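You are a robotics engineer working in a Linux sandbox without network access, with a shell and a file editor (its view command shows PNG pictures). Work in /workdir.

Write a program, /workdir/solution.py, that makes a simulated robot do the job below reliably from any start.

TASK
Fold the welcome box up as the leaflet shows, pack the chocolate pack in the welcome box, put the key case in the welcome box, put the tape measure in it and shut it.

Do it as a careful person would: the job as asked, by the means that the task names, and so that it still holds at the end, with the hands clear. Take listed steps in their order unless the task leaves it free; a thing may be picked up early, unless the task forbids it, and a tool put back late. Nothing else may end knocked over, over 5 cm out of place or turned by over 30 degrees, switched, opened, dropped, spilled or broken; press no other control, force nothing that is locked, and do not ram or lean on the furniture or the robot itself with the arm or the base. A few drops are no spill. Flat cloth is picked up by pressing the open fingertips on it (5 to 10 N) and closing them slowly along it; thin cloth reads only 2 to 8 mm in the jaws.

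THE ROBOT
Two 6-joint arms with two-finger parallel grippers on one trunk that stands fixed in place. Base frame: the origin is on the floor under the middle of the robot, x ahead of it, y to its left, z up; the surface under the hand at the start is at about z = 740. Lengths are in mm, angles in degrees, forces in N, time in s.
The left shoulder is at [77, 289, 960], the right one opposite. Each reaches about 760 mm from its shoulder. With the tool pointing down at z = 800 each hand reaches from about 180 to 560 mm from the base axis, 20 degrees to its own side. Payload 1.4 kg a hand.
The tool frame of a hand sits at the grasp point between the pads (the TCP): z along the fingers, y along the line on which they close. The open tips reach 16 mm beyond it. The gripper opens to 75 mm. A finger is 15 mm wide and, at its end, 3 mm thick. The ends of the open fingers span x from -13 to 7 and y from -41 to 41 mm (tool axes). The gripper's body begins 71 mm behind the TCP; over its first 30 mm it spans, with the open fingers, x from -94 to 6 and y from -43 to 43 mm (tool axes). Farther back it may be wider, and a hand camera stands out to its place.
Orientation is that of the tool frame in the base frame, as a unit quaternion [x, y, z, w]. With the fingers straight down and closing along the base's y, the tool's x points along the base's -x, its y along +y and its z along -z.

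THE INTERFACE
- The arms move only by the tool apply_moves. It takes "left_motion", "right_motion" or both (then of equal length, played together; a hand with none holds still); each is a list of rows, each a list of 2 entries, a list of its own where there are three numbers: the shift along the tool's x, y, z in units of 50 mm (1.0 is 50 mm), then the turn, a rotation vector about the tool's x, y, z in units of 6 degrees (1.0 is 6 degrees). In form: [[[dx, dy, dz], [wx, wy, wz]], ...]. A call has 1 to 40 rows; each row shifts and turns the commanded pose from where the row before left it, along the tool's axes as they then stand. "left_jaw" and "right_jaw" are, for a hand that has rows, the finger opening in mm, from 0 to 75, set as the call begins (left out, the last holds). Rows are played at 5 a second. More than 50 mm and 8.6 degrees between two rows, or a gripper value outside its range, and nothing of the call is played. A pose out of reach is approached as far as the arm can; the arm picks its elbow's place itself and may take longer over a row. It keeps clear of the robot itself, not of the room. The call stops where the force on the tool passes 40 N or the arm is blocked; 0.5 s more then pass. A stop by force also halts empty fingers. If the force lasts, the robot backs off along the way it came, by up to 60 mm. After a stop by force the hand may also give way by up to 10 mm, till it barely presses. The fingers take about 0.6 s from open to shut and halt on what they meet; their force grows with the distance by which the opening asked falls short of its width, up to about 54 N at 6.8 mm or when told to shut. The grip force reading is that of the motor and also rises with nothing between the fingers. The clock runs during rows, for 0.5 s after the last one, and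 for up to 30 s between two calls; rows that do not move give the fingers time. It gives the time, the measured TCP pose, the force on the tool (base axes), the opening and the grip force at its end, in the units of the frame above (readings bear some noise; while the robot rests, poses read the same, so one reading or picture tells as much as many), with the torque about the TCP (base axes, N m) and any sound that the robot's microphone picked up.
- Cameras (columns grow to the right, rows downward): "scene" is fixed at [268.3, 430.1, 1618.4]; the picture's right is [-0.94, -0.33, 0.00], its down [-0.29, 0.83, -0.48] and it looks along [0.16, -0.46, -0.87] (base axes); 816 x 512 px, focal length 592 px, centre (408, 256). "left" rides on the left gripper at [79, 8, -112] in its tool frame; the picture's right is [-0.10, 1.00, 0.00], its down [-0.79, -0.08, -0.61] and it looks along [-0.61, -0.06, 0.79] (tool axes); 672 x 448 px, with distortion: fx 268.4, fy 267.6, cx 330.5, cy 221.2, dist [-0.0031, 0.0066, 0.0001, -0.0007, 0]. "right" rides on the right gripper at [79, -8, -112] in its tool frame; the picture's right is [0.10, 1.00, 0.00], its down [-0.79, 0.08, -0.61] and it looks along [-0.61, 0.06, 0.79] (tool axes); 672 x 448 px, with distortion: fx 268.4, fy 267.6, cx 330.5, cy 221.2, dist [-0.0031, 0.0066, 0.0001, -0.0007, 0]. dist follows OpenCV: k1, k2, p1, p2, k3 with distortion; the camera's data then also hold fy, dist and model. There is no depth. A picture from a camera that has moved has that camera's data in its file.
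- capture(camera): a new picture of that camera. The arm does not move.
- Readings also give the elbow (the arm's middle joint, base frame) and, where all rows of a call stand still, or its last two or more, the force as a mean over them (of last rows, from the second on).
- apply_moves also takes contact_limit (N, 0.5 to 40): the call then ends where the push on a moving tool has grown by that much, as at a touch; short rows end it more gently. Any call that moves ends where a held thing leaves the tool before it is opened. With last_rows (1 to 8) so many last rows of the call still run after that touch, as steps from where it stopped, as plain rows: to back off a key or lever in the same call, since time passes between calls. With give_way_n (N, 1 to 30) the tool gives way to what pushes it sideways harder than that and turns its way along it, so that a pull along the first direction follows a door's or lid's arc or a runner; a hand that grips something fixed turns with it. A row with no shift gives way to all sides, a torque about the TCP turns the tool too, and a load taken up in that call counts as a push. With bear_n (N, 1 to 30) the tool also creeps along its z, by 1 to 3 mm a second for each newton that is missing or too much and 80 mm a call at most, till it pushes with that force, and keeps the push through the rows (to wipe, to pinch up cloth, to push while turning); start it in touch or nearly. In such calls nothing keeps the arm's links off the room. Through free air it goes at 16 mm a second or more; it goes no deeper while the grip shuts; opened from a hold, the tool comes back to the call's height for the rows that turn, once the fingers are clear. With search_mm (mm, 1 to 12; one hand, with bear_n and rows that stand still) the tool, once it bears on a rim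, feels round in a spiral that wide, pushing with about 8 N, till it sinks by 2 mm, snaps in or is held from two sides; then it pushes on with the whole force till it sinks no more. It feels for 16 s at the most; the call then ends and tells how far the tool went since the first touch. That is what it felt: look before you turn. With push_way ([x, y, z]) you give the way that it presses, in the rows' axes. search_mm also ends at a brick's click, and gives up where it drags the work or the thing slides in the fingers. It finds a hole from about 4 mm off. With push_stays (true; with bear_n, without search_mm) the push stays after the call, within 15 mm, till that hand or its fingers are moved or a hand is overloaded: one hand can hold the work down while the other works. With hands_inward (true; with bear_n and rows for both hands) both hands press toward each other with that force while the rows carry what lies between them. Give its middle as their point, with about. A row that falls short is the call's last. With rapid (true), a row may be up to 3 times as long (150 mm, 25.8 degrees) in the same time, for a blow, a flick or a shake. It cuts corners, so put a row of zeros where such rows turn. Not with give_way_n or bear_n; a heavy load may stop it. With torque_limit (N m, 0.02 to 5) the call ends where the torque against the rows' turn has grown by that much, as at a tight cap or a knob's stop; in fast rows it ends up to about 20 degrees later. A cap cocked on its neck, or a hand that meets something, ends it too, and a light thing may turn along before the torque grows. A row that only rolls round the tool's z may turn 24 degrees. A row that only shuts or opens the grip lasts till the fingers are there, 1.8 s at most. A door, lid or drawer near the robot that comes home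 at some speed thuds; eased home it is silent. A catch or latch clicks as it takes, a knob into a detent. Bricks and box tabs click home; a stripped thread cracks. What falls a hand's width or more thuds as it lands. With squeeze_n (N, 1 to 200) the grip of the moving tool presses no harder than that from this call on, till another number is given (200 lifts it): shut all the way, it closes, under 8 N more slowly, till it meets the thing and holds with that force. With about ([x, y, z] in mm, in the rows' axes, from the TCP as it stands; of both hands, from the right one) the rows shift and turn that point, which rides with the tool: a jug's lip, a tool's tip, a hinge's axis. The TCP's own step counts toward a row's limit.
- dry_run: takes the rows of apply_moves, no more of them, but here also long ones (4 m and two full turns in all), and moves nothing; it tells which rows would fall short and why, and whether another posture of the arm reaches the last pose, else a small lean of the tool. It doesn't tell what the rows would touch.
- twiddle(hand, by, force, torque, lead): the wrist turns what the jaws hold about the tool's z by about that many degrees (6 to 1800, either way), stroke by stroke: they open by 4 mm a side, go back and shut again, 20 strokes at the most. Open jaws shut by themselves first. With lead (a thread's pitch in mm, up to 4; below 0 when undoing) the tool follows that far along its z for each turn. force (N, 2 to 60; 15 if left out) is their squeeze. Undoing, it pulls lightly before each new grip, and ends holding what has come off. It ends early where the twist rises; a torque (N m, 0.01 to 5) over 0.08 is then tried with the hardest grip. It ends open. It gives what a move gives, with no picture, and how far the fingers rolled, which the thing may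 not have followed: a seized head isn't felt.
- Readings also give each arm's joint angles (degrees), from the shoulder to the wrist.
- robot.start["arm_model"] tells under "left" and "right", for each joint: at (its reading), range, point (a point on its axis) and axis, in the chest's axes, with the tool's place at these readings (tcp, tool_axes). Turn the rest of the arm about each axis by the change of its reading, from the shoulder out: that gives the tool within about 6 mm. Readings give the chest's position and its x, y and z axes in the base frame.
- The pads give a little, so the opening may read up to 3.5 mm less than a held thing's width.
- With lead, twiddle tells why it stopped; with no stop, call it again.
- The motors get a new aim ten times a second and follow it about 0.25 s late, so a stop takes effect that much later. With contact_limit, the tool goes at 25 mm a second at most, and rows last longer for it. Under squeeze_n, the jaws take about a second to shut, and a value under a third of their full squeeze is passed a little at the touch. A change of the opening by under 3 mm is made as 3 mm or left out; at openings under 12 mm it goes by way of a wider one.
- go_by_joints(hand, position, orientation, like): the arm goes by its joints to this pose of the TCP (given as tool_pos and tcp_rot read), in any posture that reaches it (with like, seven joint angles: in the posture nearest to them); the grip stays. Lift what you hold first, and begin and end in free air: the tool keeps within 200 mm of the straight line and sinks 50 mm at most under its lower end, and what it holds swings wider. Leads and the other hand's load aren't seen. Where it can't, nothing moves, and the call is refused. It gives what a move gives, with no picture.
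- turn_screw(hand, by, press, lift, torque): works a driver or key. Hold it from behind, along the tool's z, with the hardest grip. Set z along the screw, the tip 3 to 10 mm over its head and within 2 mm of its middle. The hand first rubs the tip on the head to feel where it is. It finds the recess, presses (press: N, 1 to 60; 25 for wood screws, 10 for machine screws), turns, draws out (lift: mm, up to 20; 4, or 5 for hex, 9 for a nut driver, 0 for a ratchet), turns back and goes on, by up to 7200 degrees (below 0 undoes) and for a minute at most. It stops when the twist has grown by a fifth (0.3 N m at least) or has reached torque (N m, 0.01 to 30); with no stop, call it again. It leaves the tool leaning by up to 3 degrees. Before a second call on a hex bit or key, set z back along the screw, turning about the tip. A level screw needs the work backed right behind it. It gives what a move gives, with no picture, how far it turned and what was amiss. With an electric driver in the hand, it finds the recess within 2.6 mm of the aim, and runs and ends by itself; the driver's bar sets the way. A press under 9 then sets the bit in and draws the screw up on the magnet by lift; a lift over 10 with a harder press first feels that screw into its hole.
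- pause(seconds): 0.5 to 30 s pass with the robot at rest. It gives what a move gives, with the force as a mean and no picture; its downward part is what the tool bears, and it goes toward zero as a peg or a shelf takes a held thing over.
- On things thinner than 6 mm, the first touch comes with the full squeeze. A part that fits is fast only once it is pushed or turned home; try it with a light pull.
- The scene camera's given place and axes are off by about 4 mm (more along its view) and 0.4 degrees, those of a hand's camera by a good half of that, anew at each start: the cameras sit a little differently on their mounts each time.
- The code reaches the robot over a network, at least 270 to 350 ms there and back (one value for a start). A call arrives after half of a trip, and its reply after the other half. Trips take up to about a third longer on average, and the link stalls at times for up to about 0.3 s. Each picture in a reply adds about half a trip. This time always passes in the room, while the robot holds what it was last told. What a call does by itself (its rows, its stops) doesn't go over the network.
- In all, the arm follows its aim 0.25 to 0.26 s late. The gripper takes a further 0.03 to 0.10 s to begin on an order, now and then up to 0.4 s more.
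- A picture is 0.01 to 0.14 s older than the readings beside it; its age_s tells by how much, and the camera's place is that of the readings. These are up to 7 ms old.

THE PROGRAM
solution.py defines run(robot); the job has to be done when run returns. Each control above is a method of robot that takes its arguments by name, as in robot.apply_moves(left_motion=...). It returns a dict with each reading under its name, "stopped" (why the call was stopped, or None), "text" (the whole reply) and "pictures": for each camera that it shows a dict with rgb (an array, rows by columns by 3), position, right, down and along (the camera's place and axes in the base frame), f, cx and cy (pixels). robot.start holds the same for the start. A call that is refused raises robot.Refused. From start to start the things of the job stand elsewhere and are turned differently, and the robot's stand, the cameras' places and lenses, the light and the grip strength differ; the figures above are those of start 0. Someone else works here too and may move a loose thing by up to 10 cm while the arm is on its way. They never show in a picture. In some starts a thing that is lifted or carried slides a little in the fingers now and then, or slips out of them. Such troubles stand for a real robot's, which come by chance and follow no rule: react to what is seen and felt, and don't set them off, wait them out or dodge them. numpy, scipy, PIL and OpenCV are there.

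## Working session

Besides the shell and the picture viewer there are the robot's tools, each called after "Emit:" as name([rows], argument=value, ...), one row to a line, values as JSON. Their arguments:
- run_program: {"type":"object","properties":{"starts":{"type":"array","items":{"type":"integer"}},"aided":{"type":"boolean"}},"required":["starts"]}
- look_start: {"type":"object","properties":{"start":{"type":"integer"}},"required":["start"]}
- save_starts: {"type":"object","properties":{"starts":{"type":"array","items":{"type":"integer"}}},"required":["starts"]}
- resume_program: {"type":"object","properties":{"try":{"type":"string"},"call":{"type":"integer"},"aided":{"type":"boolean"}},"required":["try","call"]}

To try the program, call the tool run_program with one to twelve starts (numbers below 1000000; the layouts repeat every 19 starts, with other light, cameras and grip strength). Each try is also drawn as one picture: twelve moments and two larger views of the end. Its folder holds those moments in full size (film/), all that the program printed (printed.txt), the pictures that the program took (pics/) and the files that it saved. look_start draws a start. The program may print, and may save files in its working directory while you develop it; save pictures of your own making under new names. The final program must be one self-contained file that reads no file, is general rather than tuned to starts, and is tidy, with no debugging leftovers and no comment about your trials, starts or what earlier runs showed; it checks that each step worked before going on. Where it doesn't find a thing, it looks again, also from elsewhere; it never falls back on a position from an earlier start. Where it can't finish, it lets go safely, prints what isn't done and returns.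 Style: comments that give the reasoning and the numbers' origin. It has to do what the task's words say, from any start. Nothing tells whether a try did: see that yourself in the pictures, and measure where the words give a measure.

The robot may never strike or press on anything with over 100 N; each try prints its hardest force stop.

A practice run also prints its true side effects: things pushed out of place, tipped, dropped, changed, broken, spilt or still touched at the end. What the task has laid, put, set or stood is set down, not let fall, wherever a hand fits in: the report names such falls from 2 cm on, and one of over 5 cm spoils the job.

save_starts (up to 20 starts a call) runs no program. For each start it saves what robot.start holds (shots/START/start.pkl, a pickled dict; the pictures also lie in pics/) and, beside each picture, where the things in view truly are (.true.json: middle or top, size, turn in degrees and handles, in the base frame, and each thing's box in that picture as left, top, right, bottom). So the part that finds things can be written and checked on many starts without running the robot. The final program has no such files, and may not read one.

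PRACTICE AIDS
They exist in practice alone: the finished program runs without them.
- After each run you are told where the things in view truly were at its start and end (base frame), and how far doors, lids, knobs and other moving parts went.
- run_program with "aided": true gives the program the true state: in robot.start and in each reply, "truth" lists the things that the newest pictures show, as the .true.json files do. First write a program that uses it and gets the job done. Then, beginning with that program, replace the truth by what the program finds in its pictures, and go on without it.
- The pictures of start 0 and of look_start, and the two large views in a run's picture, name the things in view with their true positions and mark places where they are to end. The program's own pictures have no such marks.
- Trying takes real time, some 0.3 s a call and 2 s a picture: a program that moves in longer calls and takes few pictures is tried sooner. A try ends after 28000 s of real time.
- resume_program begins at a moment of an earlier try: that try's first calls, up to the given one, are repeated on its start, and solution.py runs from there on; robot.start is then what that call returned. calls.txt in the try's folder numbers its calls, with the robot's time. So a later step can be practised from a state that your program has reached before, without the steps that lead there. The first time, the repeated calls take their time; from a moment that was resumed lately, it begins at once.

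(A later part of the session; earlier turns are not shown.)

```bash
cd /workdir; ls; ls dev dev/p; wc -l dev/p/*; cat dev/p/90_lid.py
```

```text
__pycache__
dev
pics
runs
shots
solution.py
start0
dev:
arc.py
build.sh
clear.py
dbg.py
dry.py
dumps.py
e1.py
e10.py
e11.py
e12.py
e13.py
e14.py
e15.py
e16.py
e17.py
e18.py
e19.py
e2.py
e20.py
e21.py
e22.py
e23.py
e24.py
e25.py
e26.py
e27.py
e28.py
e29.py
e3.py
e30.py
e31.py
e32.py
e4.py
e5.py
e6.py
e7.py
e8.py
e9.py
ed.py
it.py
kin.py
last.sh
lg.sh
lib0.py
lid.sh
lidh.py
mont.py
p
p_066
p_old
rect.py
st.py
stub.py
t1.py
t10.py
t11.py
t12.py
t13.py
t14.py
t15.py
t16.py
t2.py
t3.py
t4.py
t5.py
t6.py
t7.py
t8.py
t9.py
vis0.py
vt.py

dev/p:
10_geom.py
20_arm.py
30_blank.py
40_vision.py
45_fingers.py
47_fit.py
48_things.py
50_rig.py
55_frames.py
60_survey.py
70_slide.py
75_across.py
80_walls.py
85_items.py
90_lid.py
99_run.py
    95 dev/p/10_geom.py
   122 dev/p/20_arm.py
    76 dev/p/30_blank.py
   126 dev/p/40_vision.py
    29 dev/p/45_fingers.py
   231 dev/p/47_fit.py
    75 dev/p/48_things.py
   303 dev/p/50_rig.py
   108 dev/p/55_frames.py
    66 dev/p/60_survey.py
    80 dev/p/70_slide.py
   114 dev/p/75_across.py
   264 dev/p/80_walls.py
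   270 dev/p/85_items.py
   169 dev/p/90_lid.py
   138 dev/p/99_run.py
  2266 total


# ---------------------------------------------------------------- the lid

def tuck_frame(lid, tuck):
    return lid_frame(lid) @ pose([0, 0, LID], turn([0, -tuck, 0]))


def both(function):
    return {hand: function(hand) for hand in HANDS}


def open_lid(rig):
    """Bend the lid back, out of the way of the hands that pack."""
    hand, other = HANDS

    def holder(z):
        return floor_holder(rig, other, z)

    def against(lid):
        return inbox(rig, hand, carry(lid_frame(lid), [-7, 50, 100]), 0, 40, 78)

    rig.travel({other: holder(110), hand: inbox(rig, hand, (-20, 120, 180), 0, 40, 78)}, jaws=dict.fromkeys(HANDS, 0))
    rig.move({other: holder(15), hand: against(rig.angles["lid"] + 15)})
    rig.hold_down(other, holder(5), 15)
    angles = np.linspace(rig.angles["lid"], -50, 5)
    rig.angles["lid"] = -22
    rig.move({hand: [against(a) for a in angles]}, 100, push={hand: [box_vector(rig, hand, 2 * lid_frame(a)[:3, 0]) for a in angles]})
    rig.wait(8)
    rig.move({hand: [against(a) for a in (-30, -10, 10)]}, push={hand: np.zeros((3, 3))})
    rig.let_up()
    rig.move({other: [holder(20), holder(120)], hand: [against(10), inbox(rig, hand, (-10, 150, 180), 0, 30, 78)]}, 160)
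    rig.belief.box_moved(4, 2)


def swing_wings(rig):
    """Pinch both wings and fold them in. The hands' pulls cancel, so the box needs no holding."""
    lid = rig.angles["lid"]
    begin = both(lambda hand: rig.angles[hand + " wing"] + 8)

    def wing(hand, angle, lid, *place):
        return on_wing(rig, hand, angle, lid, 90, *place)

    rig.travel(both(lambda h: wing(h, begin[h], lid, 90, 70)), jaws=dict.fromkeys(HANDS, 50))
    rig.move(both(lambda h: wing(h, begin[h], lid)), 80)
    rig.move({}, jaws=dict.fromkeys(HANDS, 0), wait=4)
    state(rig, 'pinch %.1f %.1f' % (rig.width('left'), rig.width('right')))  # dev
    if min(rig.width(hand) for hand in HANDS) < 1:
        raise Snag("the fingers missed a wing")
    rig.angles.update({"lid": 3, "left wing": 52, "right wing": 52})
    rig.move(both(lambda h: [wing(h, a, lid) for a in np.linspace(begin[h], 70, 5)[1:]]), 140, push=dict.fromkeys(HANDS, -2 * UP))
    # The lid is brought upright on the way, where the next step reaches it best.
    rig.move(both(lambda h: [wing(h, 70, a) for a in np.linspace(lid, 16, 4)[1:]]), 80, push=dict.fromkeys(HANDS, -3 * UP))
    for hand in HANDS:      # one at a time, or the wrists would meet
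        rig.move({hand: [wing(hand, a, 16) for a in (80, 90, 100)]}, 120)
        state(rig, 'up')  # dev
        rig.wait(7)
        rig.move({hand: [wing(hand, a, 16) for a in (85, 70)]}, 140)
    rig.move(both(lambda h: wing(h, 55, 6)), 100, push=dict.fromkeys(HANDS, np.zeros(3)))
    rig.move({}, jaws=dict.fromkeys(HANDS, 24), wait=2)
    rig.move(both(lambda h: wing(h, 55, 6, 80, 70)))
    rig.belief.box_moved(5, 3)


def clamp_wings(rig):
    """Squeeze each wing almost flat against the lid between the jaws, so that it then stands square.

    The pads do not slide on card, so the front fingertip follows the arc of one point of the wing."""
    lid = rig.angles["lid"]

    def clamp(hand, wing, opening, lid=lid, radius=46.0, drawn=0.0):
        point = (opening / 2 - CARD / 2 - radius * sind(wing), 92.5 + radius * cosd(wing) + drawn, 64)
        return rig.belief.box() @ lid_frame(lid) @ sided(hand, point, -90, 57)

    def inward(hand, newtons):
        return box_vector(rig, hand, (0, -newtons, 0))

    begin = min(rig.angles[hand + " wing"] for hand in HANDS)
    rig.travel(both(lambda h: clamp(h, begin, 60, drawn=40)), jaws=dict.fromkeys(HANDS, 60))
    rig.move(both(lambda h: clamp(h, begin, 60, drawn=4)))
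    rig.angles.update({"lid": 5, "left wing": 90, "right wing": 90})
    rig.move(both(lambda h: [clamp(h, a, 60) for a in np.linspace(begin, 105, 5)[1:]]), 60, push=both(lambda h: inward(h, 2.5)))
    state(rig, 'in')  # dev
    for wing, opening in ((120, 48), (134, 39), (146, 30), (156, 21)):
        rig.move(both(lambda h: clamp(h, wing, opening)), 60, jaws=dict.fromkeys(HANDS, opening), wait=1,
                 push=both(lambda h: inward(h, np.clip(rig.firmer(h) @ inward(h, 1), 1, 6))))
        state(rig, str(wing))  # dev
    rig.move(both(lambda h: clamp(h, 156, 21, 10)), 100)
    state(rig, 'clamped')  # dev
    rig.wait(SET_TIME)
    rig.move(both(lambda h: clamp(h, 125, 48, 8)), jaws=dict.fromkeys(HANDS, 48), push=dict.fromkeys(HANDS, np.zeros(3)), wait=1)
    rig.move(both(lambda h: [clamp(h, 90, 56, 8), clamp(h, 90, 56, 8, drawn=60)]), 80, jaws=dict.fromkeys(HANDS, 56))
    rig.belief.box_moved(5, 3)


def crease_tuck(rig):
    """Fold the tuck flap. The lid is leant back as the flap comes down, or the wrist could not follow it."""
    hand, other = HANDS
    lid, tuck = rig.angles["lid"], rig.angles["tuck"]

    def on_tuck(lid, tuck, v=60.0, radius=33.0):
        return rig.belief.box() @ tuck_frame(lid, tuck) @ sided(hand, (0, v, radius), -90, 36)

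    rig.travel({other: on_front(rig, other, 90, 105), hand: on_tuck(lid, tuck, 125, 75)}, jaws={other: 30, hand: 50})
    rig.move({other: on_front(rig, other, 90), hand: on_tuck(lid, tuck)}, 100)
    rig.move({}, jaws=dict.fromkeys(HANDS, 0), wait=4)
    state(rig, 'pinch %.1f %.1f' % (rig.width('left'), rig.width('right')))  # dev
    if min(rig.width(h) for h in HANDS) < 1:
        raise Snag("the fingers missed the tuck flap or the front wall")
    rig.angles.update(lid=-2, tuck=46)
    stations = [s for s in ((9, 20), (2, 40), (-6, 60), (-15, 80), (-24, 100)) if s[1] > tuck + 8]
    rig.move({hand: [on_tuck(*s) for s in stations]}, 100)
    state(rig, 'creased')  # dev
    rig.wait(8)
    rig.move({hand: [on_tuck(-15, 80), on_tuck(-4, 62)]}, 140)
    rig.move({}, jaws={hand: 30, other: 24}, wait=2)
    rig.move({hand: on_tuck(-4, 62, 125, 75), other: on_front(rig, other, 90, 110)})
    rig.belief.box_moved(4, 2)


def shut_lid(rig):
    """Take the edge between lid and tuck flap between the fingertips, squeeze the flap in, swing the lid down and press it shut.

    The flap has to be bent by 108 degrees to pass the front wall, but not for long: its spring is what keeps the lid shut.
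    The hand only ever pushes downward, because 2 N along the table would slide the box."""
    hand, radius = HANDS[0], 38.0

    def fork(point, opening, tilt, finger, pitch=38.0):
        """The front (-1) or rear (1) fingertip on `point`, the line of the jaws rising by `tilt` toward the back."""
        middle = point - finger * opening / 2 * np.array([cosd(tilt), 0, sind(tilt)])
        return inbox(rig, hand, (middle[0], 25, middle[2]), -90, pitch, 90 + tilt) @ pose([0, 0, -2])

    def on_tuck(lid, tuck, opening, off=CARD / 2):
        # The arm is too short to lean the hand far back, or to hold it steep over the upright lid.
        return fork(carry(tuck_frame(lid, tuck), [off, 0, radius]), opening, max(lid - 29, -6), -1, np.interp(lid, [0, 35], [52, 38]))

    def on_lid(lid, opening, tilt, off=CARD / 2):
        return fork(carry(lid_frame(lid), [off, 0, LID - radius]), opening, tilt, 1)

    def firmer(least):
        return np.clip(rig.firmer(hand)[2], -10, -least) * UP

    lid, tuck = rig.angles["lid"], rig.angles["tuck"]
    taken = np.clip(lid, 23, 42)
    rig.travel({hand: [rig.eased(hand, on_tuck(lid, tuck, 58, 25) @ pose([0, 0, -80])), on_tuck(lid, tuck, 58, 15)]}, jaws={hand: 58})
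    rig.angles.update(lid=90, tuck=90)
    stations = np.linspace([lid, tuck], [taken, 105], 5)
    toward_hinge = carry(lid_frame(taken), [0, 0, 0]) - carry(tuck_frame(taken, 105), [0, 0, radius])
    rig.move({hand: [on_tuck(*s, 58) for s in stations]}, 70, push={hand: box_vector(rig, hand, 3.5 * unit(toward_hinge))})
    state(rig, 'in', [hand])  # dev
    for tuck, opening in ((113, 48), (121, 40)):
        rig.move({hand: on_tuck(taken, tuck, opening)}, 70, jaws={hand: opening}, push={hand: firmer(3)})
        state(rig, str(tuck), [hand])  # dev
    for lids in np.linspace(taken, 62, 7)[1:].reshape(3, 2):
        rig.move({hand: [on_tuck(a, 121, 40) for a in lids]}, 110, push={hand: firmer(3)})
        state(rig, 'lid %d' % lids[1], [hand])  # dev
    # The flap's end is now 10 mm below the front wall's top and as far above the things in the box.
    for lid, opening, tilt in ((63, 50, 22), (66, 70, 8)):
        rig.move({hand: on_lid(lid, opening, tilt)}, 100, jaws={hand: opening}, push={hand: firmer(3)})
        state(rig, 'open', [hand])  # dev
    rig.move({hand: [on_lid(a, 70, tilt) for a, tilt in ((74, 0), (82, -6), (90, -10))]}, 60, push={hand: [firmer(5)] * 3})
    state(rig, 'down', [hand])  # dev
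    rig.move({}, push={hand: -14 * UP})
    state(rig, 'pressed', [hand])  # dev
    rig.wait(SET_TIME)
    rig.move({}, push={hand: np.zeros(3)})
    rig.move({hand: on_lid(90, 70, -10, 70)}, 80)
    state(rig, 'left', [hand])  # dev
    rig.belief.box_moved(6, 4)
```

```bash
cd /workdir; cat dev/p/99_run.py; cat dev/stub.py; cat dev/build.sh
```

```text
# ---------------------------------------------------------------- the job

WALL_UP, EAR_IN, WING_IN = 76, 76, 84     # least angles at which the next fold still clears these panels


def achieve(rig, what, done, step, first=None, look=inspect, tries=4):
    """Repeat a step until a look shows it done. `first` is what has to be seen to before each try."""
    for _ in range(tries):
        if done():
            return
        if first:
            first()
        log('>>', what)  # dev
        mark(rig, what)  # dev
        try:
            step()
            look(rig)
        except Snag as snag:
            print(f"{what}: {snag}; looking again")
            log('SNAG', snag)  # dev
            recover(rig, look)
    if not done():
        raise GiveUp(what)


def recover(rig, look):
    rig.belief.box_moved(15, 8)
    for _ in range(3):
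        try:
            back_off(rig)
            return look(rig)
        except Snag as snag:
            print(f"backing off: {snag}")
            log('SNAG AGAIN', snag)  # dev
    raise GiveUp("getting the hands clear")


def stands_at(rig, goal, shift, angle):
    miss = abs(place_of(rig.belief.box()) - goal)
    return miss[:2].max() < shift and miss[2] < angle


def clear_way(rig, room, margin=4):
    """Move aside whatever lies nearer than `margin` to where the card and the fingers are going."""
    for _ in range(len(ITEMS) + 2):
        name = next(iter(room.in_the_way(margin)), None)
        if name is None:
            return
        achieve(rig, f"moving the {name} aside", lambda: name not in room.in_the_way(margin), lambda: set_aside(rig, name, room),
                look=lambda rig: find_items(rig, name))
        if rig.angles["back"] > 20:
            inspect(rig)


def straighten(rig, room, shift=15, angle=5):
    """Bring the box to where both arms reach all its parts."""
    achieve(rig, "setting the box straight", lambda: stands_at(rig, room.home, shift, angle), lambda: shift_box(rig, room.home),
            lambda: clear_way(rig, room), tries=6)


def raise_walls(rig, room):
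    """Steps 1 and 2 of the leaflet. The hands work on these walls from the sides, so the blank is turned for them."""
    if rig.angles['left back ear'] > 50: return  # dev
    if rig.angles['back'] < 20:  # dev
        achieve(rig, "turning the blank", lambda: stands_at(rig, room.turned, 25, 8), lambda: swing_blank(rig, room.turned),
                lambda: clear_way(rig, room, 16))
    for wall, fold in (("back", fold_back), ("front", fold_front)):
        achieve(rig, f"folding the {wall} wall up", lambda: rig.angles[wall] >= WALL_UP, lambda: fold(rig), lambda: clear_way(rig, room))


def turn_in_ears(rig, room, hand, least=EAR_IN):
    """Step 3 of the leaflet."""
    achieve(rig, f"folding the {hand} ears in", lambda: min(rig.angles[f"{hand} {wall} ear"] for wall in ("front", "back")) >= least,
            lambda: fold_ears(rig, hand), lambda: straighten(rig, room, 18, 6))


def close_side(rig, room, hand):
    """Steps 4 and 5 of the leaflet."""
    def prepare():
        flat = rig.angles[hand + " outer"] < 20
        if flat:
            turn_in_ears(rig, room, hand, EAR_IN - 8)
        if not any(map(rig.locked, HANDS)):
            # The wing that is pinched stays a little bent, so it had better be the far one, unless this flap is in the way.
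            achieve(rig, "setting the walls upright", lambda: min(rig.angles["front"], rig.angles["back"]) >= 81,
                    lambda: square_walls(rig, OTHER[hand] if flat else hand), lambda: straighten(rig, room, 22, 8))
        straighten(rig, room, 18, 7)
        clear_way(rig, room)

    achieve(rig, f"rolling the {hand} side wall", lambda: rig.locked(hand), lambda: fold_side(rig, hand), prepare)


def fold_box(rig, room):
    raise_walls(rig, room)
    for hand in HANDS:
        if not rig.locked('left'):  # dev
            turn_in_ears(rig, room, hand)
    for hand in HANDS:
        close_side(rig, room, hand)
        # With one side locked the back wall stands firm, and the lid can be bent out of the hands' way.
        if not rig.packed:  # dev
            achieve(rig, "bending the lid back", lambda: rig.angles["lid"] < -10, lambda: open_lid(rig), lambda: straighten(rig, room, 22, 8))


def pack_box(rig, room):
    for name in ITEMS:
        achieve(rig, f"packing the {name}", lambda: name in rig.packed, lambda: pack(rig, name, room),
                lambda: straighten(rig, room, 25, 10), lambda rig: check_packed(rig, name), tries=5)


def close_box(rig, room):
    """Steps 6 and 7 of the leaflet."""
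    angles = rig.angles

    def wings():
        return min(angles[hand + " wing"] for hand in HANDS)

    def ready():
        straighten(rig, room)

    achieve(rig, "folding the wings in", lambda: wings() >= 35, lambda: swing_wings(rig), ready)
    achieve(rig, "squaring the wings", lambda: wings() >= WING_IN, lambda: clamp_wings(rig), ready)
    achieve(rig, "folding the tuck flap", lambda: angles["tuck"] >= 36, lambda: crease_tuck(rig), ready)
    achieve(rig, "shutting the lid", lambda: angles["lid"] >= 85, lambda: shut_lid(rig), ready, lambda rig: inspect(rig, LOW), tries=3)


def job(rig):
    if not hasattr(rig, 'room'):  # dev
        survey(rig)
        rig.room = Workspace(rig)
        gauge(rig)  # dev
        find_items(rig, *ITEMS)
    room = rig.room
    fold_box(rig, room)
    pack_box(rig, room)
    close_box(rig, room)

_NAMES = {'front wall': 'front', 'back wall': 'back', 'lid': 'lid', 'tuck flap': 'tuck'}
for _s in HANDS:
    for _a, _b in (('front ear', 'front ear'), ('back ear', 'back ear'), ('outer wall', 'outer'), ('wall top', 'top'), ('inner wall', 'inner'), ('lid wing', 'wing')): _NAMES[_s + ' ' + _a] = _s + ' ' + _b
def known(rig, name): return rig.robot.known.get(name)
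def true_place(rig):
    b = known(rig, 'welcome box'); return np.array([*b['centre'][:2], (b['yaw'] + 90 + 180) % 360 - 180])
def gauge(rig):
    if rig.robot.known: rig.gauge = rig.belief.box() @ inv(box_at(true_place(rig))); log('gauge', place_of(rig.belief.box()) - true_place(rig))
def dump(rig, kind, views, **more):
    d = dict(kind=kind, n=rig.robot.n, gauge=getattr(rig, 'gauge', None), known=dict(rig.robot.known), fresh=dict(rig.robot.fresh), angles=dict(rig.angles), place=place_of(rig.belief.box()),
             seen=dict(rig.seen), clicks=dict(rig.clicks), cov=rig.belief.cov[-3:, -3:].copy(), camera=dict(rig.camera), widths={h: rig.width(h) for h in HANDS}, tools={h: rig.where(h) for h in HANDS}, packed=list(rig.packed),
             pictures=[(v.picture.name, {**{k: x for k, x in v.picture.raw.items() if k != 'rgb'}, 'png': cv2.imencode('.png', v.picture.raw['rgb'])[1]}, v.camera) for v in views], **more)
    pickle.dump(d, open('d%03d_%s.pkl' % (rig.robot.n, kind), 'wb'))
_init = Picture.__init__
def _keep(self, name, data):
    _init(self, name, data); self.raw = data
Picture.__init__ = _keep
def inspected(rig, fit, views):
    dump(rig, 'box', views); a = fit.angles(fit.state); s = '#%d seen %dv q%.2f%s' % (rig.robot.n, len(views), fit.share, '' if fit.sound else '?')
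    if rig.robot.known:
        p = fit.state[:3] - place_of(rig.gauge @ box_at(true_place(rig))); p[2] = (p[2] + 90) % 180 - 90
        e = {_ABB[k]: a[v] - known(rig, 'welcome box ' + k)['now'] for k, v in _NAMES.items() if rig.robot.fresh.get('welcome box ' + k, -99) >= rig.robot.n - 2 * len(views) - 1}
        log(s, 'err', vec(p, 1), ' '.join('%s%+d' % (k, round(x)) for k, x in e.items() if abs(x) > 3), '|', truth(rig))
    else: log(s, vec(fit.state[:3]), ' '.join('%s=%d' % (_ABB[k], round(a[v])) for k, v in _NAMES.items() if abs(a[v]) > 2))
def noted(rig, view, name, place, fit, least):
    t = known(rig, name); e = ''
    if place is None or fit < 0.45: return
    if t and hasattr(rig, 'gauge'):
        e = place - place_of(rig.gauge @ box_at([*t['centre'][:2], t['yaw']])); m = 90 if name[0] == 't' else 180; e[2] = (e[2] + m / 2) % m - m / 2
    if least != 0.75 or len(e) and fit >= least and abs(e).max() > 8: log('   #%d %s %s fit %.2f at %s err %s' % (rig.robot.n, view.picture.name, name, fit, vec(place), vec(e)))
def mark(rig, what):
    checkpoint(rig, '%03d' % rig.robot.n)
def run(robot):
    rig = restore(robot) if 'CKPT' in globals() else Rig(Counting(robot))
    try: job(rig)
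    except (GiveUp, Snag) as e: log('GAVE UP', repr(e)); print('gave up', e)
    except Exception: log(traceback.format_exc()); raise
    log('end', truth(rig), 't', rig.reply['time_s'])
#!/bin/bash
# build.sh experiment.py [checkpoint.pkl ...]
cd /workdir
cat dev/p/*.py dev/dbg.py $1 > solution.py; shift
if [ -n "$1" ]; then echo "CKPT = []" >> solution.py; for c in "$@"; do echo "CKPT.append('$(base64 -w0 $c)')" >> solution.py; done; fi
python3 -m py_compile solution.py
```

```bash
cd /workdir; cat dev/p/10_geom.py dev/p/50_rig.py
```

```text
import re

import cv2
import numpy as np
from scipy import ndimage
from scipy.optimize import least_squares
from scipy.spatial.transform import Rotation

HANDS = ("left", "right")
SIDE = {"left": 1, "right": -1}
OTHER = {"left": "right", "right": "left"}
TABLE = 740.0   # height of the table; the calibration ties both arms to this plane
CARD = 2.7      # thickness of the card
TIP = np.array([-0.5, 0.0, 15.5])   # the middle of the shut fingertips' end, in the tool frame
PALM = np.array([6.0, 0.0, -71.0])  # the edge of the gripper's body between the fingers, on the camera's side
UP = np.array([0.0, 0.0, 1.0])


class Snag(Exception):
    """A step went wrong; the hands back off, look and try again."""


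class GiveUp(Exception):
    """A step could not be done in several tries."""


# ---------------------------------------------------------------- poses as 4 x 4 matrices

def pose(position=(0, 0, 0), rotation=None):
    T = np.eye(4)
    T[:3, 3] = position
    if rotation is not None:
        T[:3, :3] = rotation
    return T


def turn(vector):
    """The rotation matrix of a rotation vector in degrees."""
    v = np.radians(np.asarray(vector, float))
    angle = np.sqrt(v @ v)
    if angle < 1e-12:
        return np.eye(3)
    x, y, z = v / angle
    K = np.array([[0, -z, y], [z, 0, -x], [-y, x, 0]])
    return np.eye(3) + np.sin(angle) * K + (1 - np.cos(angle)) * K @ K


def turn_of(R):
    """The rotation vector, in degrees, of a rotation matrix."""
    return np.degrees(cv2.Rodrigues(np.ascontiguousarray(R))[0].ravel()) if np.trace(R) < 2.9 else \
        np.degrees(np.array([R[2, 1] - R[1, 2], R[0, 2] - R[2, 0], R[1, 0] - R[0, 1]]) * (9 - np.trace(R)) / 12)


def inv(T):
    return pose(-T[:3, :3].T @ T[:3, 3], T[:3, :3].T)


def carry(T, points):
    return np.asarray(points, float) @ T[:3, :3].T + T[:3, 3]


def small(six):
    """A pose from three shifts and a rotation vector."""
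    return pose(six[:3], turn(six[3:]))


def gap(A, B):
    """B as seen from A, as three shifts and a rotation vector."""
    D = inv(A) @ B
    return np.r_[D[:3, 3], turn_of(D[:3, :3])]


def between(A, B, t):
    return A @ small(t * gap(A, B))


def unit(v):
    v = np.asarray(v, float)
    return v / np.linalg.norm(v)


def sind(angle):
    return np.sin(np.radians(angle))


def cosd(angle):
    return np.cos(np.radians(angle))


DOWN = np.diag([-1.0, 1.0, -1.0])


def attitude(yaw=0.0, pitch=0.0, roll=0.0):
    """A hand that faces `yaw`, its fingers swung from straight down by `pitch` to its front and `roll` to its left."""
    return turn([0, 0, yaw]) @ turn([roll, 0, 0]) @ turn([0, -pitch, 0]) @ DOWN


# ---------------------------------------------------------------- moving the hands by their true poses

ROW_TIME = 0.2


def tip_at(point, rotation, on_tool=TIP):
    """The tool pose that puts a point of the tool on `point`."""
    return pose(np.asarray(point, float) - rotation @ on_tool, rotation)


class Rig:
    """Both arms and the cameras. Poses are true ones; the hidden errors and the joints' friction are made up for."""

    def __init__(self, robot):
        self.robot, self.reply = robot, robot.start
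        axes = Rotation.from_matrix(np.array(self.reply["chest axes"]).T).as_matrix()
        self.arms = {h: Arm(self.reply["arm_model"][h], pose(self.reply["chest position"], axes)) for h in HANDS}
        self.belief = Belief()
        self.camera = dict(CAMERA_MOUNT)
        self.wanted, self.lead, self.command, self.goal, self.push = {}, {}, {}, {}, {}
        self.astray, self.holder, self.rolling = True, None, HANDS[0]
        self.clicks = dict.fromkeys(HANDS, 0)           # heard while each side wall was the one being rolled
        self.bearing = dict.fromkeys(HANDS, TIP)        # the point of each tool that pushes
        self.items, self.packed = {}, []                # where the things on the table were last seen; those in the box
        self.seen = dict.fromkeys(CREASES, 0.0)         # the creases' angles as last seen
        self.angles = dict(self.seen)                   # and as the steps since then should have left them
        self.regain()

    def errors(self, hand, mean=None):
        return (self.belief.mean if mean is None else mean)[Belief.PART[hand]]

    def read_pose(self, hand):
        return pose(self.reply[hand + "_tool_pos"], Rotation.from_quat(self.reply[hand + "_tcp_rot"]).as_matrix())

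    def joints(self, hand, read=None):
        """Motor angles, from the tool's pose because that reads finer than the angles do."""
        listed = np.array(self.reply[hand + "_joint angles"])[JOINTS]
        return self.arms[hand].inverse(self.read_pose(hand) if read is None else read, listed)[0]

    def where(self, hand):
        return self.arms[hand].true_pose(self.joints(hand), self.errors(hand))

    def force(self, hand):
        return np.array(self.reply[hand + "_force"], float)

    def width(self, hand):
        return self.reply[hand + "_grip_width"]

    def take_over(self, hand):
        """Rows are steps from the commanded pose, which no reading tells: set it to where the hand is."""
        try:
            self.reply = self.robot.go_by_joints(hand=hand, position=list(self.reply[hand + "_tool_pos"]),
                                                 orientation=list(self.reply[hand + "_tcp_rot"]),
                                                 like=list(self.reply[hand + "_joint angles"]))
        except self.robot.Refused:
            pass
        self.rest(hand)

    def rest(self, hand):
        self.command[hand], self.wanted[hand] = self.read_pose(hand), self.joints(hand)
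        self.lead[hand], self.goal[hand], self.push[hand] = np.zeros(6), self.where(hand), np.zeros(3)

    def halt(self, commands):
        """Give up both hands' goals. `commands` are those that the robot still holds."""
        for hand in HANDS:
            self.rest(hand)
        self.command.update(commands)

    def tip(self, hand):
        return carry(self.where(hand), TIP)

    def load(self, hand):
        """The force that the fingertips put on what they touch, from how far the joints lag their command."""
        q = self.joints(hand)
        lag = self.arms[hand].inverse(self.command[hand], q)[0] - q - self.lead[hand]
        return np.linalg.lstsq(self.arms[hand].giving(q) / JOINT_LAG[:, None], lag / JOINT_LAG, rcond=None)[0]

    def firmer(self, hand):
        """The push that would have kept the fingertips on their goal against what they meet now."""
        q = self.joints(hand)
        T, points, axes = self.arms[hand].forward(q)
        soft = np.cross(axes, carry(T, TIP) - points).T @ np.radians(self.arms[hand].giving(q))
        return self.push[hand] + np.linalg.solve(soft, carry(self.goal[hand], TIP) - self.tip(hand))

    def reach(self, hand, poses):
        """The least distance of any joint from its stop over these poses (degrees; below 0: out of reach)."""
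        q, least = self.wanted[hand], np.inf
        for T in poses:
            q, room = self.arms[hand].aim(T, q, self.errors(hand))
            least = min(least, room)
            if room < 0:
                break
        return least

    def eased(self, hand, T, room=6.0):
        """The pose with its tips swung away from the shoulder just far enough to keep every joint `room` from its stop."""
        tip = carry(T, TIP)
        axis = unit(np.cross(tip - self.arms[hand].points[0], UP))
        for angle in range(0, 61, 4):
            swung = tip_at(tip, turn(angle * axis) @ T[:3, :3])
            if self.posture(hand, swung)[1] > room:
                return swung
        return T

    def posture(self, hand, T):
        """Motor angles for a pose, found from the rest posture turned toward it, and their distance from the stops."""
        arm = self.arms[hand]
        was, now = arm.tool[:3, 3] - arm.points[0], T[:3, 3] - arm.points[0]
        q = arm.zero + [np.degrees(np.arctan2(np.cross(was, now) @ arm.axes[0], was[:2] @ now[:2])), 20, -10, -30, 0, 0]
        seed, _, axes = arm.forward(q)
        roll = turn_of(T[:3, :3] @ seed[:3, :3].T) @ axes[5]
        return arm.aim(T, q + [0, 0, 0, 0, 0, roll], self.errors(hand))

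    def way(self, hand, T, start=None):
        """Poses up to T with the tips on a straight line and the wrist's joints turning evenly, clear of their stops."""
        start = self.goal[hand] if start is None else start
        first, last = self.posture(hand, start)[0], self.posture(hand, T)[0]
        poses = []
        for t in np.linspace(0, 1, 7)[1:-1]:
            even = self.arms[hand].true_pose(first + t * (last - first), self.errors(hand))
            straight = tip_at((1 - t) * carry(start, TIP) + t * carry(T, TIP), even[:3, :3])
            poses.append(self.eased(hand, straight, 3))
        return poses + [T]

    def _aim(self, hand, q):
        """The pose to command for motor angles q: they need a lead for the joints' friction and for the push."""
        arm = self.arms[hand]
        self.wanted[hand] = q
        return arm.forward(q + self.lead[hand] + arm.giving(q, self.bearing[hand]) @ self.push[hand])[0]

    def _play(self, aims, jaws, holding=False, **options):
        """Play lists of commanded poses. A stop by force, or by the loss of what a hand is `holding`, is a snag."""
        count = max(len(a) for a in aims.values())
        moving, stops = {*aims, *jaws}, 0
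        aims = {h: aims.get(h, [self.command[h]] * count) for h in HANDS}
        done = 0
        while done < count:
            rows, ends, before = {h: [] for h in HANDS}, [], dict(self.command)
            while done + len(ends) < count and len(rows["left"]) < 32:
                starts, goals = dict(self.command), {h: aims[h][done + len(ends)] for h in HANDS}
                gaps = np.array([gap(starts[h], goals[h]) for h in HANDS])
                # A row may shift by 50 mm and turn by 8.6 degrees.
                parts = int(max(np.linalg.norm(gaps[:, :3], axis=1).max() / 45, np.linalg.norm(gaps[:, 3:], axis=1).max() / 8)) + 1
                for hand in HANDS:
                    for part in range(parts):
                        T = between(starts[hand], goals[hand], (part + 1) / parts)
                        step, self.command[hand] = gap(self.command[hand], T), T
                        rows[hand].append([(step[:3] / 50).tolist(), (step[3:] / 6).tolist()])
                ends.append(len(rows["left"]))
            try:
                self.hear(self.robot.apply_moves(**{h + "_motion": rows[h] for h in moving},
                                                 **{h + "_jaw": float(w) for h, w in jaws.items()}, **options))
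            except self.robot.Refused as refusal:
                self.halt(before)
                raise Snag(f"a move was refused: {refusal}") from None
            stopped = self.reply["stopped"]
            if not stopped:
                # An arm that falls short of a pose keeps its command. Its soft joints make up for a few millimetres.
                if max(map(float, re.findall(r"short by ([\d.]+) mm", self.reply["text"])), default=0) > 12:
                    self.halt(dict(self.command))
                    raise Snag("an arm fell short of its pose")
                done += len(ends)
                continue
            # Any stop sets both commands to the measured poses. Card that slides between the fingers is taken for
            # a thing lost; that is no reason to end the move.
            self.astray, stops = True, stops + 1
            row = re.search(r"row (\d+)", stopped)
            if "left the tool" not in stopped or holding or stops > 6:
                self.halt({})
                raise Snag(stopped)
            self.command, moving = {h: self.read_pose(h) for h in HANDS}, set(HANDS)
            done += min(np.searchsorted(ends, int(row.group(1))), len(ends) - 1) if row else len(ends) - 1

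    def hear(self, reply):
        self.reply = reply
        self.clicks[self.rolling] += str(reply.get("heard")).count("click")

    def locked(self, hand):
        """Whether both tabs of that side wall have clicked home."""
        return self.clicks[hand] >= 2

    def wait(self, seconds):
        self.hear(self.robot.pause(seconds=seconds))

    def regain(self):
        """With both hands in free air, make the commanded poses known again after a stop."""
        if self.astray:
            for hand in HANDS:
                self.take_over(hand)
            self.astray = False

    def move(self, paths, speed=120.0, jaws=None, wait=0, push=None, **options):
        """Take each hand through its poses (lists of equal length, passed together) at `speed` mm/s.

        `push` gives the force that a hand's tips are to exert, for the last pose or for each; it lasts until it is changed."""
        jaws, push = jaws or {}, push or {}
        paths = {h: [self.goal[h]] + (list(p) if isinstance(p, list) else [p]) for h, p in paths.items()}
        legs = max([len(p) for p in paths.values()], default=2 if push else 0)
        braced = self.holder and OTHER[self.holder] in push and self.holder not in push
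        paths.update({h: [self.goal[h]] * legs for h in (HANDS if braced else push) if h not in paths})
        forces = {}
        for hand in paths:
            asked = np.array(push.get(hand, self.push[hand]), float)
            forces[hand] = np.linspace(self.push[hand], asked, legs) if asked.ndim == 1 else np.vstack([self.push[hand], asked])
        if braced:
            # The hand that holds the box down takes half of the other's level push; the table's friction takes the rest.
            forces[self.holder][1:, :2] = -0.5 * forces[OTHER[self.holder]][1:, :2]
        dense = {h: [] for h in paths}
        for leg in range(1, legs):
            gaps = np.array([gap(p[leg - 1], p[leg]) for p in paths.values()])
            shift, angle = np.linalg.norm(gaps[:, :3], axis=1).max(), np.linalg.norm(gaps[:, 3:], axis=1).max()
            rise = max(np.linalg.norm(f[leg] - f[leg - 1]) for f in forces.values())
            # A turn counts as 3 mm a degree. A row may turn 8.6 degrees at most, and each newton turns it by up to 1.5.
            count = int(np.ceil(max(max(shift, 3 * angle) / (speed * ROW_TIME), (angle + 1.5 * rise) / 6.5, 1e-6)))
            for hand, path in paths.items():
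                f = forces[hand]
                dense[hand] += [(between(path[leg - 1], path[leg], t), f[leg - 1] + t * (f[leg] - f[leg - 1]))
                                for t in np.arange(1, count + 1) / count]
        angles = {}
        for hand, stations in dense.items():
            q, angles[hand] = self.wanted[hand], []
            for T, _ in stations:
                q, room = self.arms[hand].aim(T, q, self.errors(hand))
                if room < 0.5:
                    raise Snag(f"the {hand} hand cannot reach {np.round(T[:3, 3])} (joints {np.round(q)})")
                angles[hand].append(q)
        aims = {}
        for hand, qs in angles.items():
            aims[hand] = []
            for q, (_, force) in zip(qs, dense[hand]):
                self.lead[hand] = np.clip(self.lead[hand] + 3 * (q - self.wanted[hand]), -JOINT_LAG, JOINT_LAG)
                self.push[hand] = force
                aims[hand].append(self._aim(hand, q))
            self.goal[hand] = paths[hand][-1]
        aims = {h: aims.get(h) or [self.command[h]] for h in {*aims, *jaws}}
        count = max(len(a) for a in aims.values()) + wait
        self._play({h: (a + a[-1:] * count)[:count] for h, a in aims.items()}, jaws, **options)

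    def travel(self, stops, speed=180.0, **options):
        """Take the hands through free air by way of their stops."""
        paths = {}
        for hand, poses in stops.items():
            poses = poses if isinstance(poses, list) else [poses]
            paths[hand] = [T for start, end in zip([self.goal[hand]] + poses, poses) for T in self.way(hand, end, start)]
        count = max(len(p) for p in paths.values())
        self.move({h: (p + p[-1:] * count)[:count] for h, p in paths.items()}, speed, **options)

    def hold_down(self, hand, T, newtons):
        """Set shut fingertips on the box's floor at T, from just above, and keep them pressed there."""
        self.move({hand: T}, 40)
        self.move({}, push={hand: -newtons * UP})
        self.holder = hand

    def let_up(self):
        hand, self.holder = self.holder, None
        self.move({}, push={hand: np.zeros(3)})

    def settle(self, *hands, within=0.8):
        """Nudge free hands until the readings put them on their goals."""
        for _ in range(3):
            off = [h for h in hands if np.linalg.norm(gap(self.goal[h], self.where(h))[:3]) > within]
            if not off:
                return
            aims = {}
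            for hand in off:
                q = self.arms[hand].aim(self.goal[hand], self.wanted[hand], self.errors(hand))[0]
                miss, lead = q - self.joints(hand), self.lead[hand]
                # A joint that must turn back first has to cross its friction band.
                back = (miss * lead < 0) & (abs(miss) > 0.08)
                self.lead[hand] = np.clip(np.where(back, 0.7 * np.sign(miss) * JOINT_LAG, lead + 0.8 * miss), -1.5, 1.5)
                aims[hand] = [self._aim(hand, q)]
            self._play(aims, {})

    def look(self, name):
        return Picture(name, self.robot.capture(camera=name)["pictures"][name])

    def viewpoint(self, picture):
        """A function from the filter's state to the true pose of the camera that took a picture."""
        if picture.name == "scene":
            return lambda mean: picture.given @ small(mean[Belief.PART["scene"]])
        hand, arm = picture.name, self.arms[picture.name]
        q = self.joints(hand, picture.given @ inv(CAMERA_MOUNT[hand]))
        weight = arm.weight(q)
        return lambda mean: arm.true_pose(q, self.errors(hand, mean), weight) @ self.camera[hand]

    def view(self, name):
        picture = self.look(name)
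        return View(picture, self.viewpoint(picture)(self.belief.mean), self.camera.get(name))

    def sight_blank(self, picture):
        """Learn from the edges of the flat blank. Tells whether they were found where they were expected."""
        camera = self.viewpoint(picture)
        T, H = self.belief.linear(lambda mean: inv(self.belief.box(mean)) @ camera(mean), [picture.name, "box"])
        # Play in the joints shifts a hand's camera by about 0.7 mm and 0.15 degrees from picture to picture.
        play = [0.01] * 6 if picture.name == "scene" else [0.7] * 3 + [0.15] * 3
        prior = H @ self.belief.cov @ H.T + np.diag(play) ** 2
        change, cov, count = fit_flat_edges(picture, T, prior, *edge_points(PANELS)[:2])
        log('sight', picture.name, count, change)  # dev
        if count >= 55:       # a clear view shows 100 to 230 edge points
            self.belief.learn(H, prior, change, cov)
        return count >= 55
```

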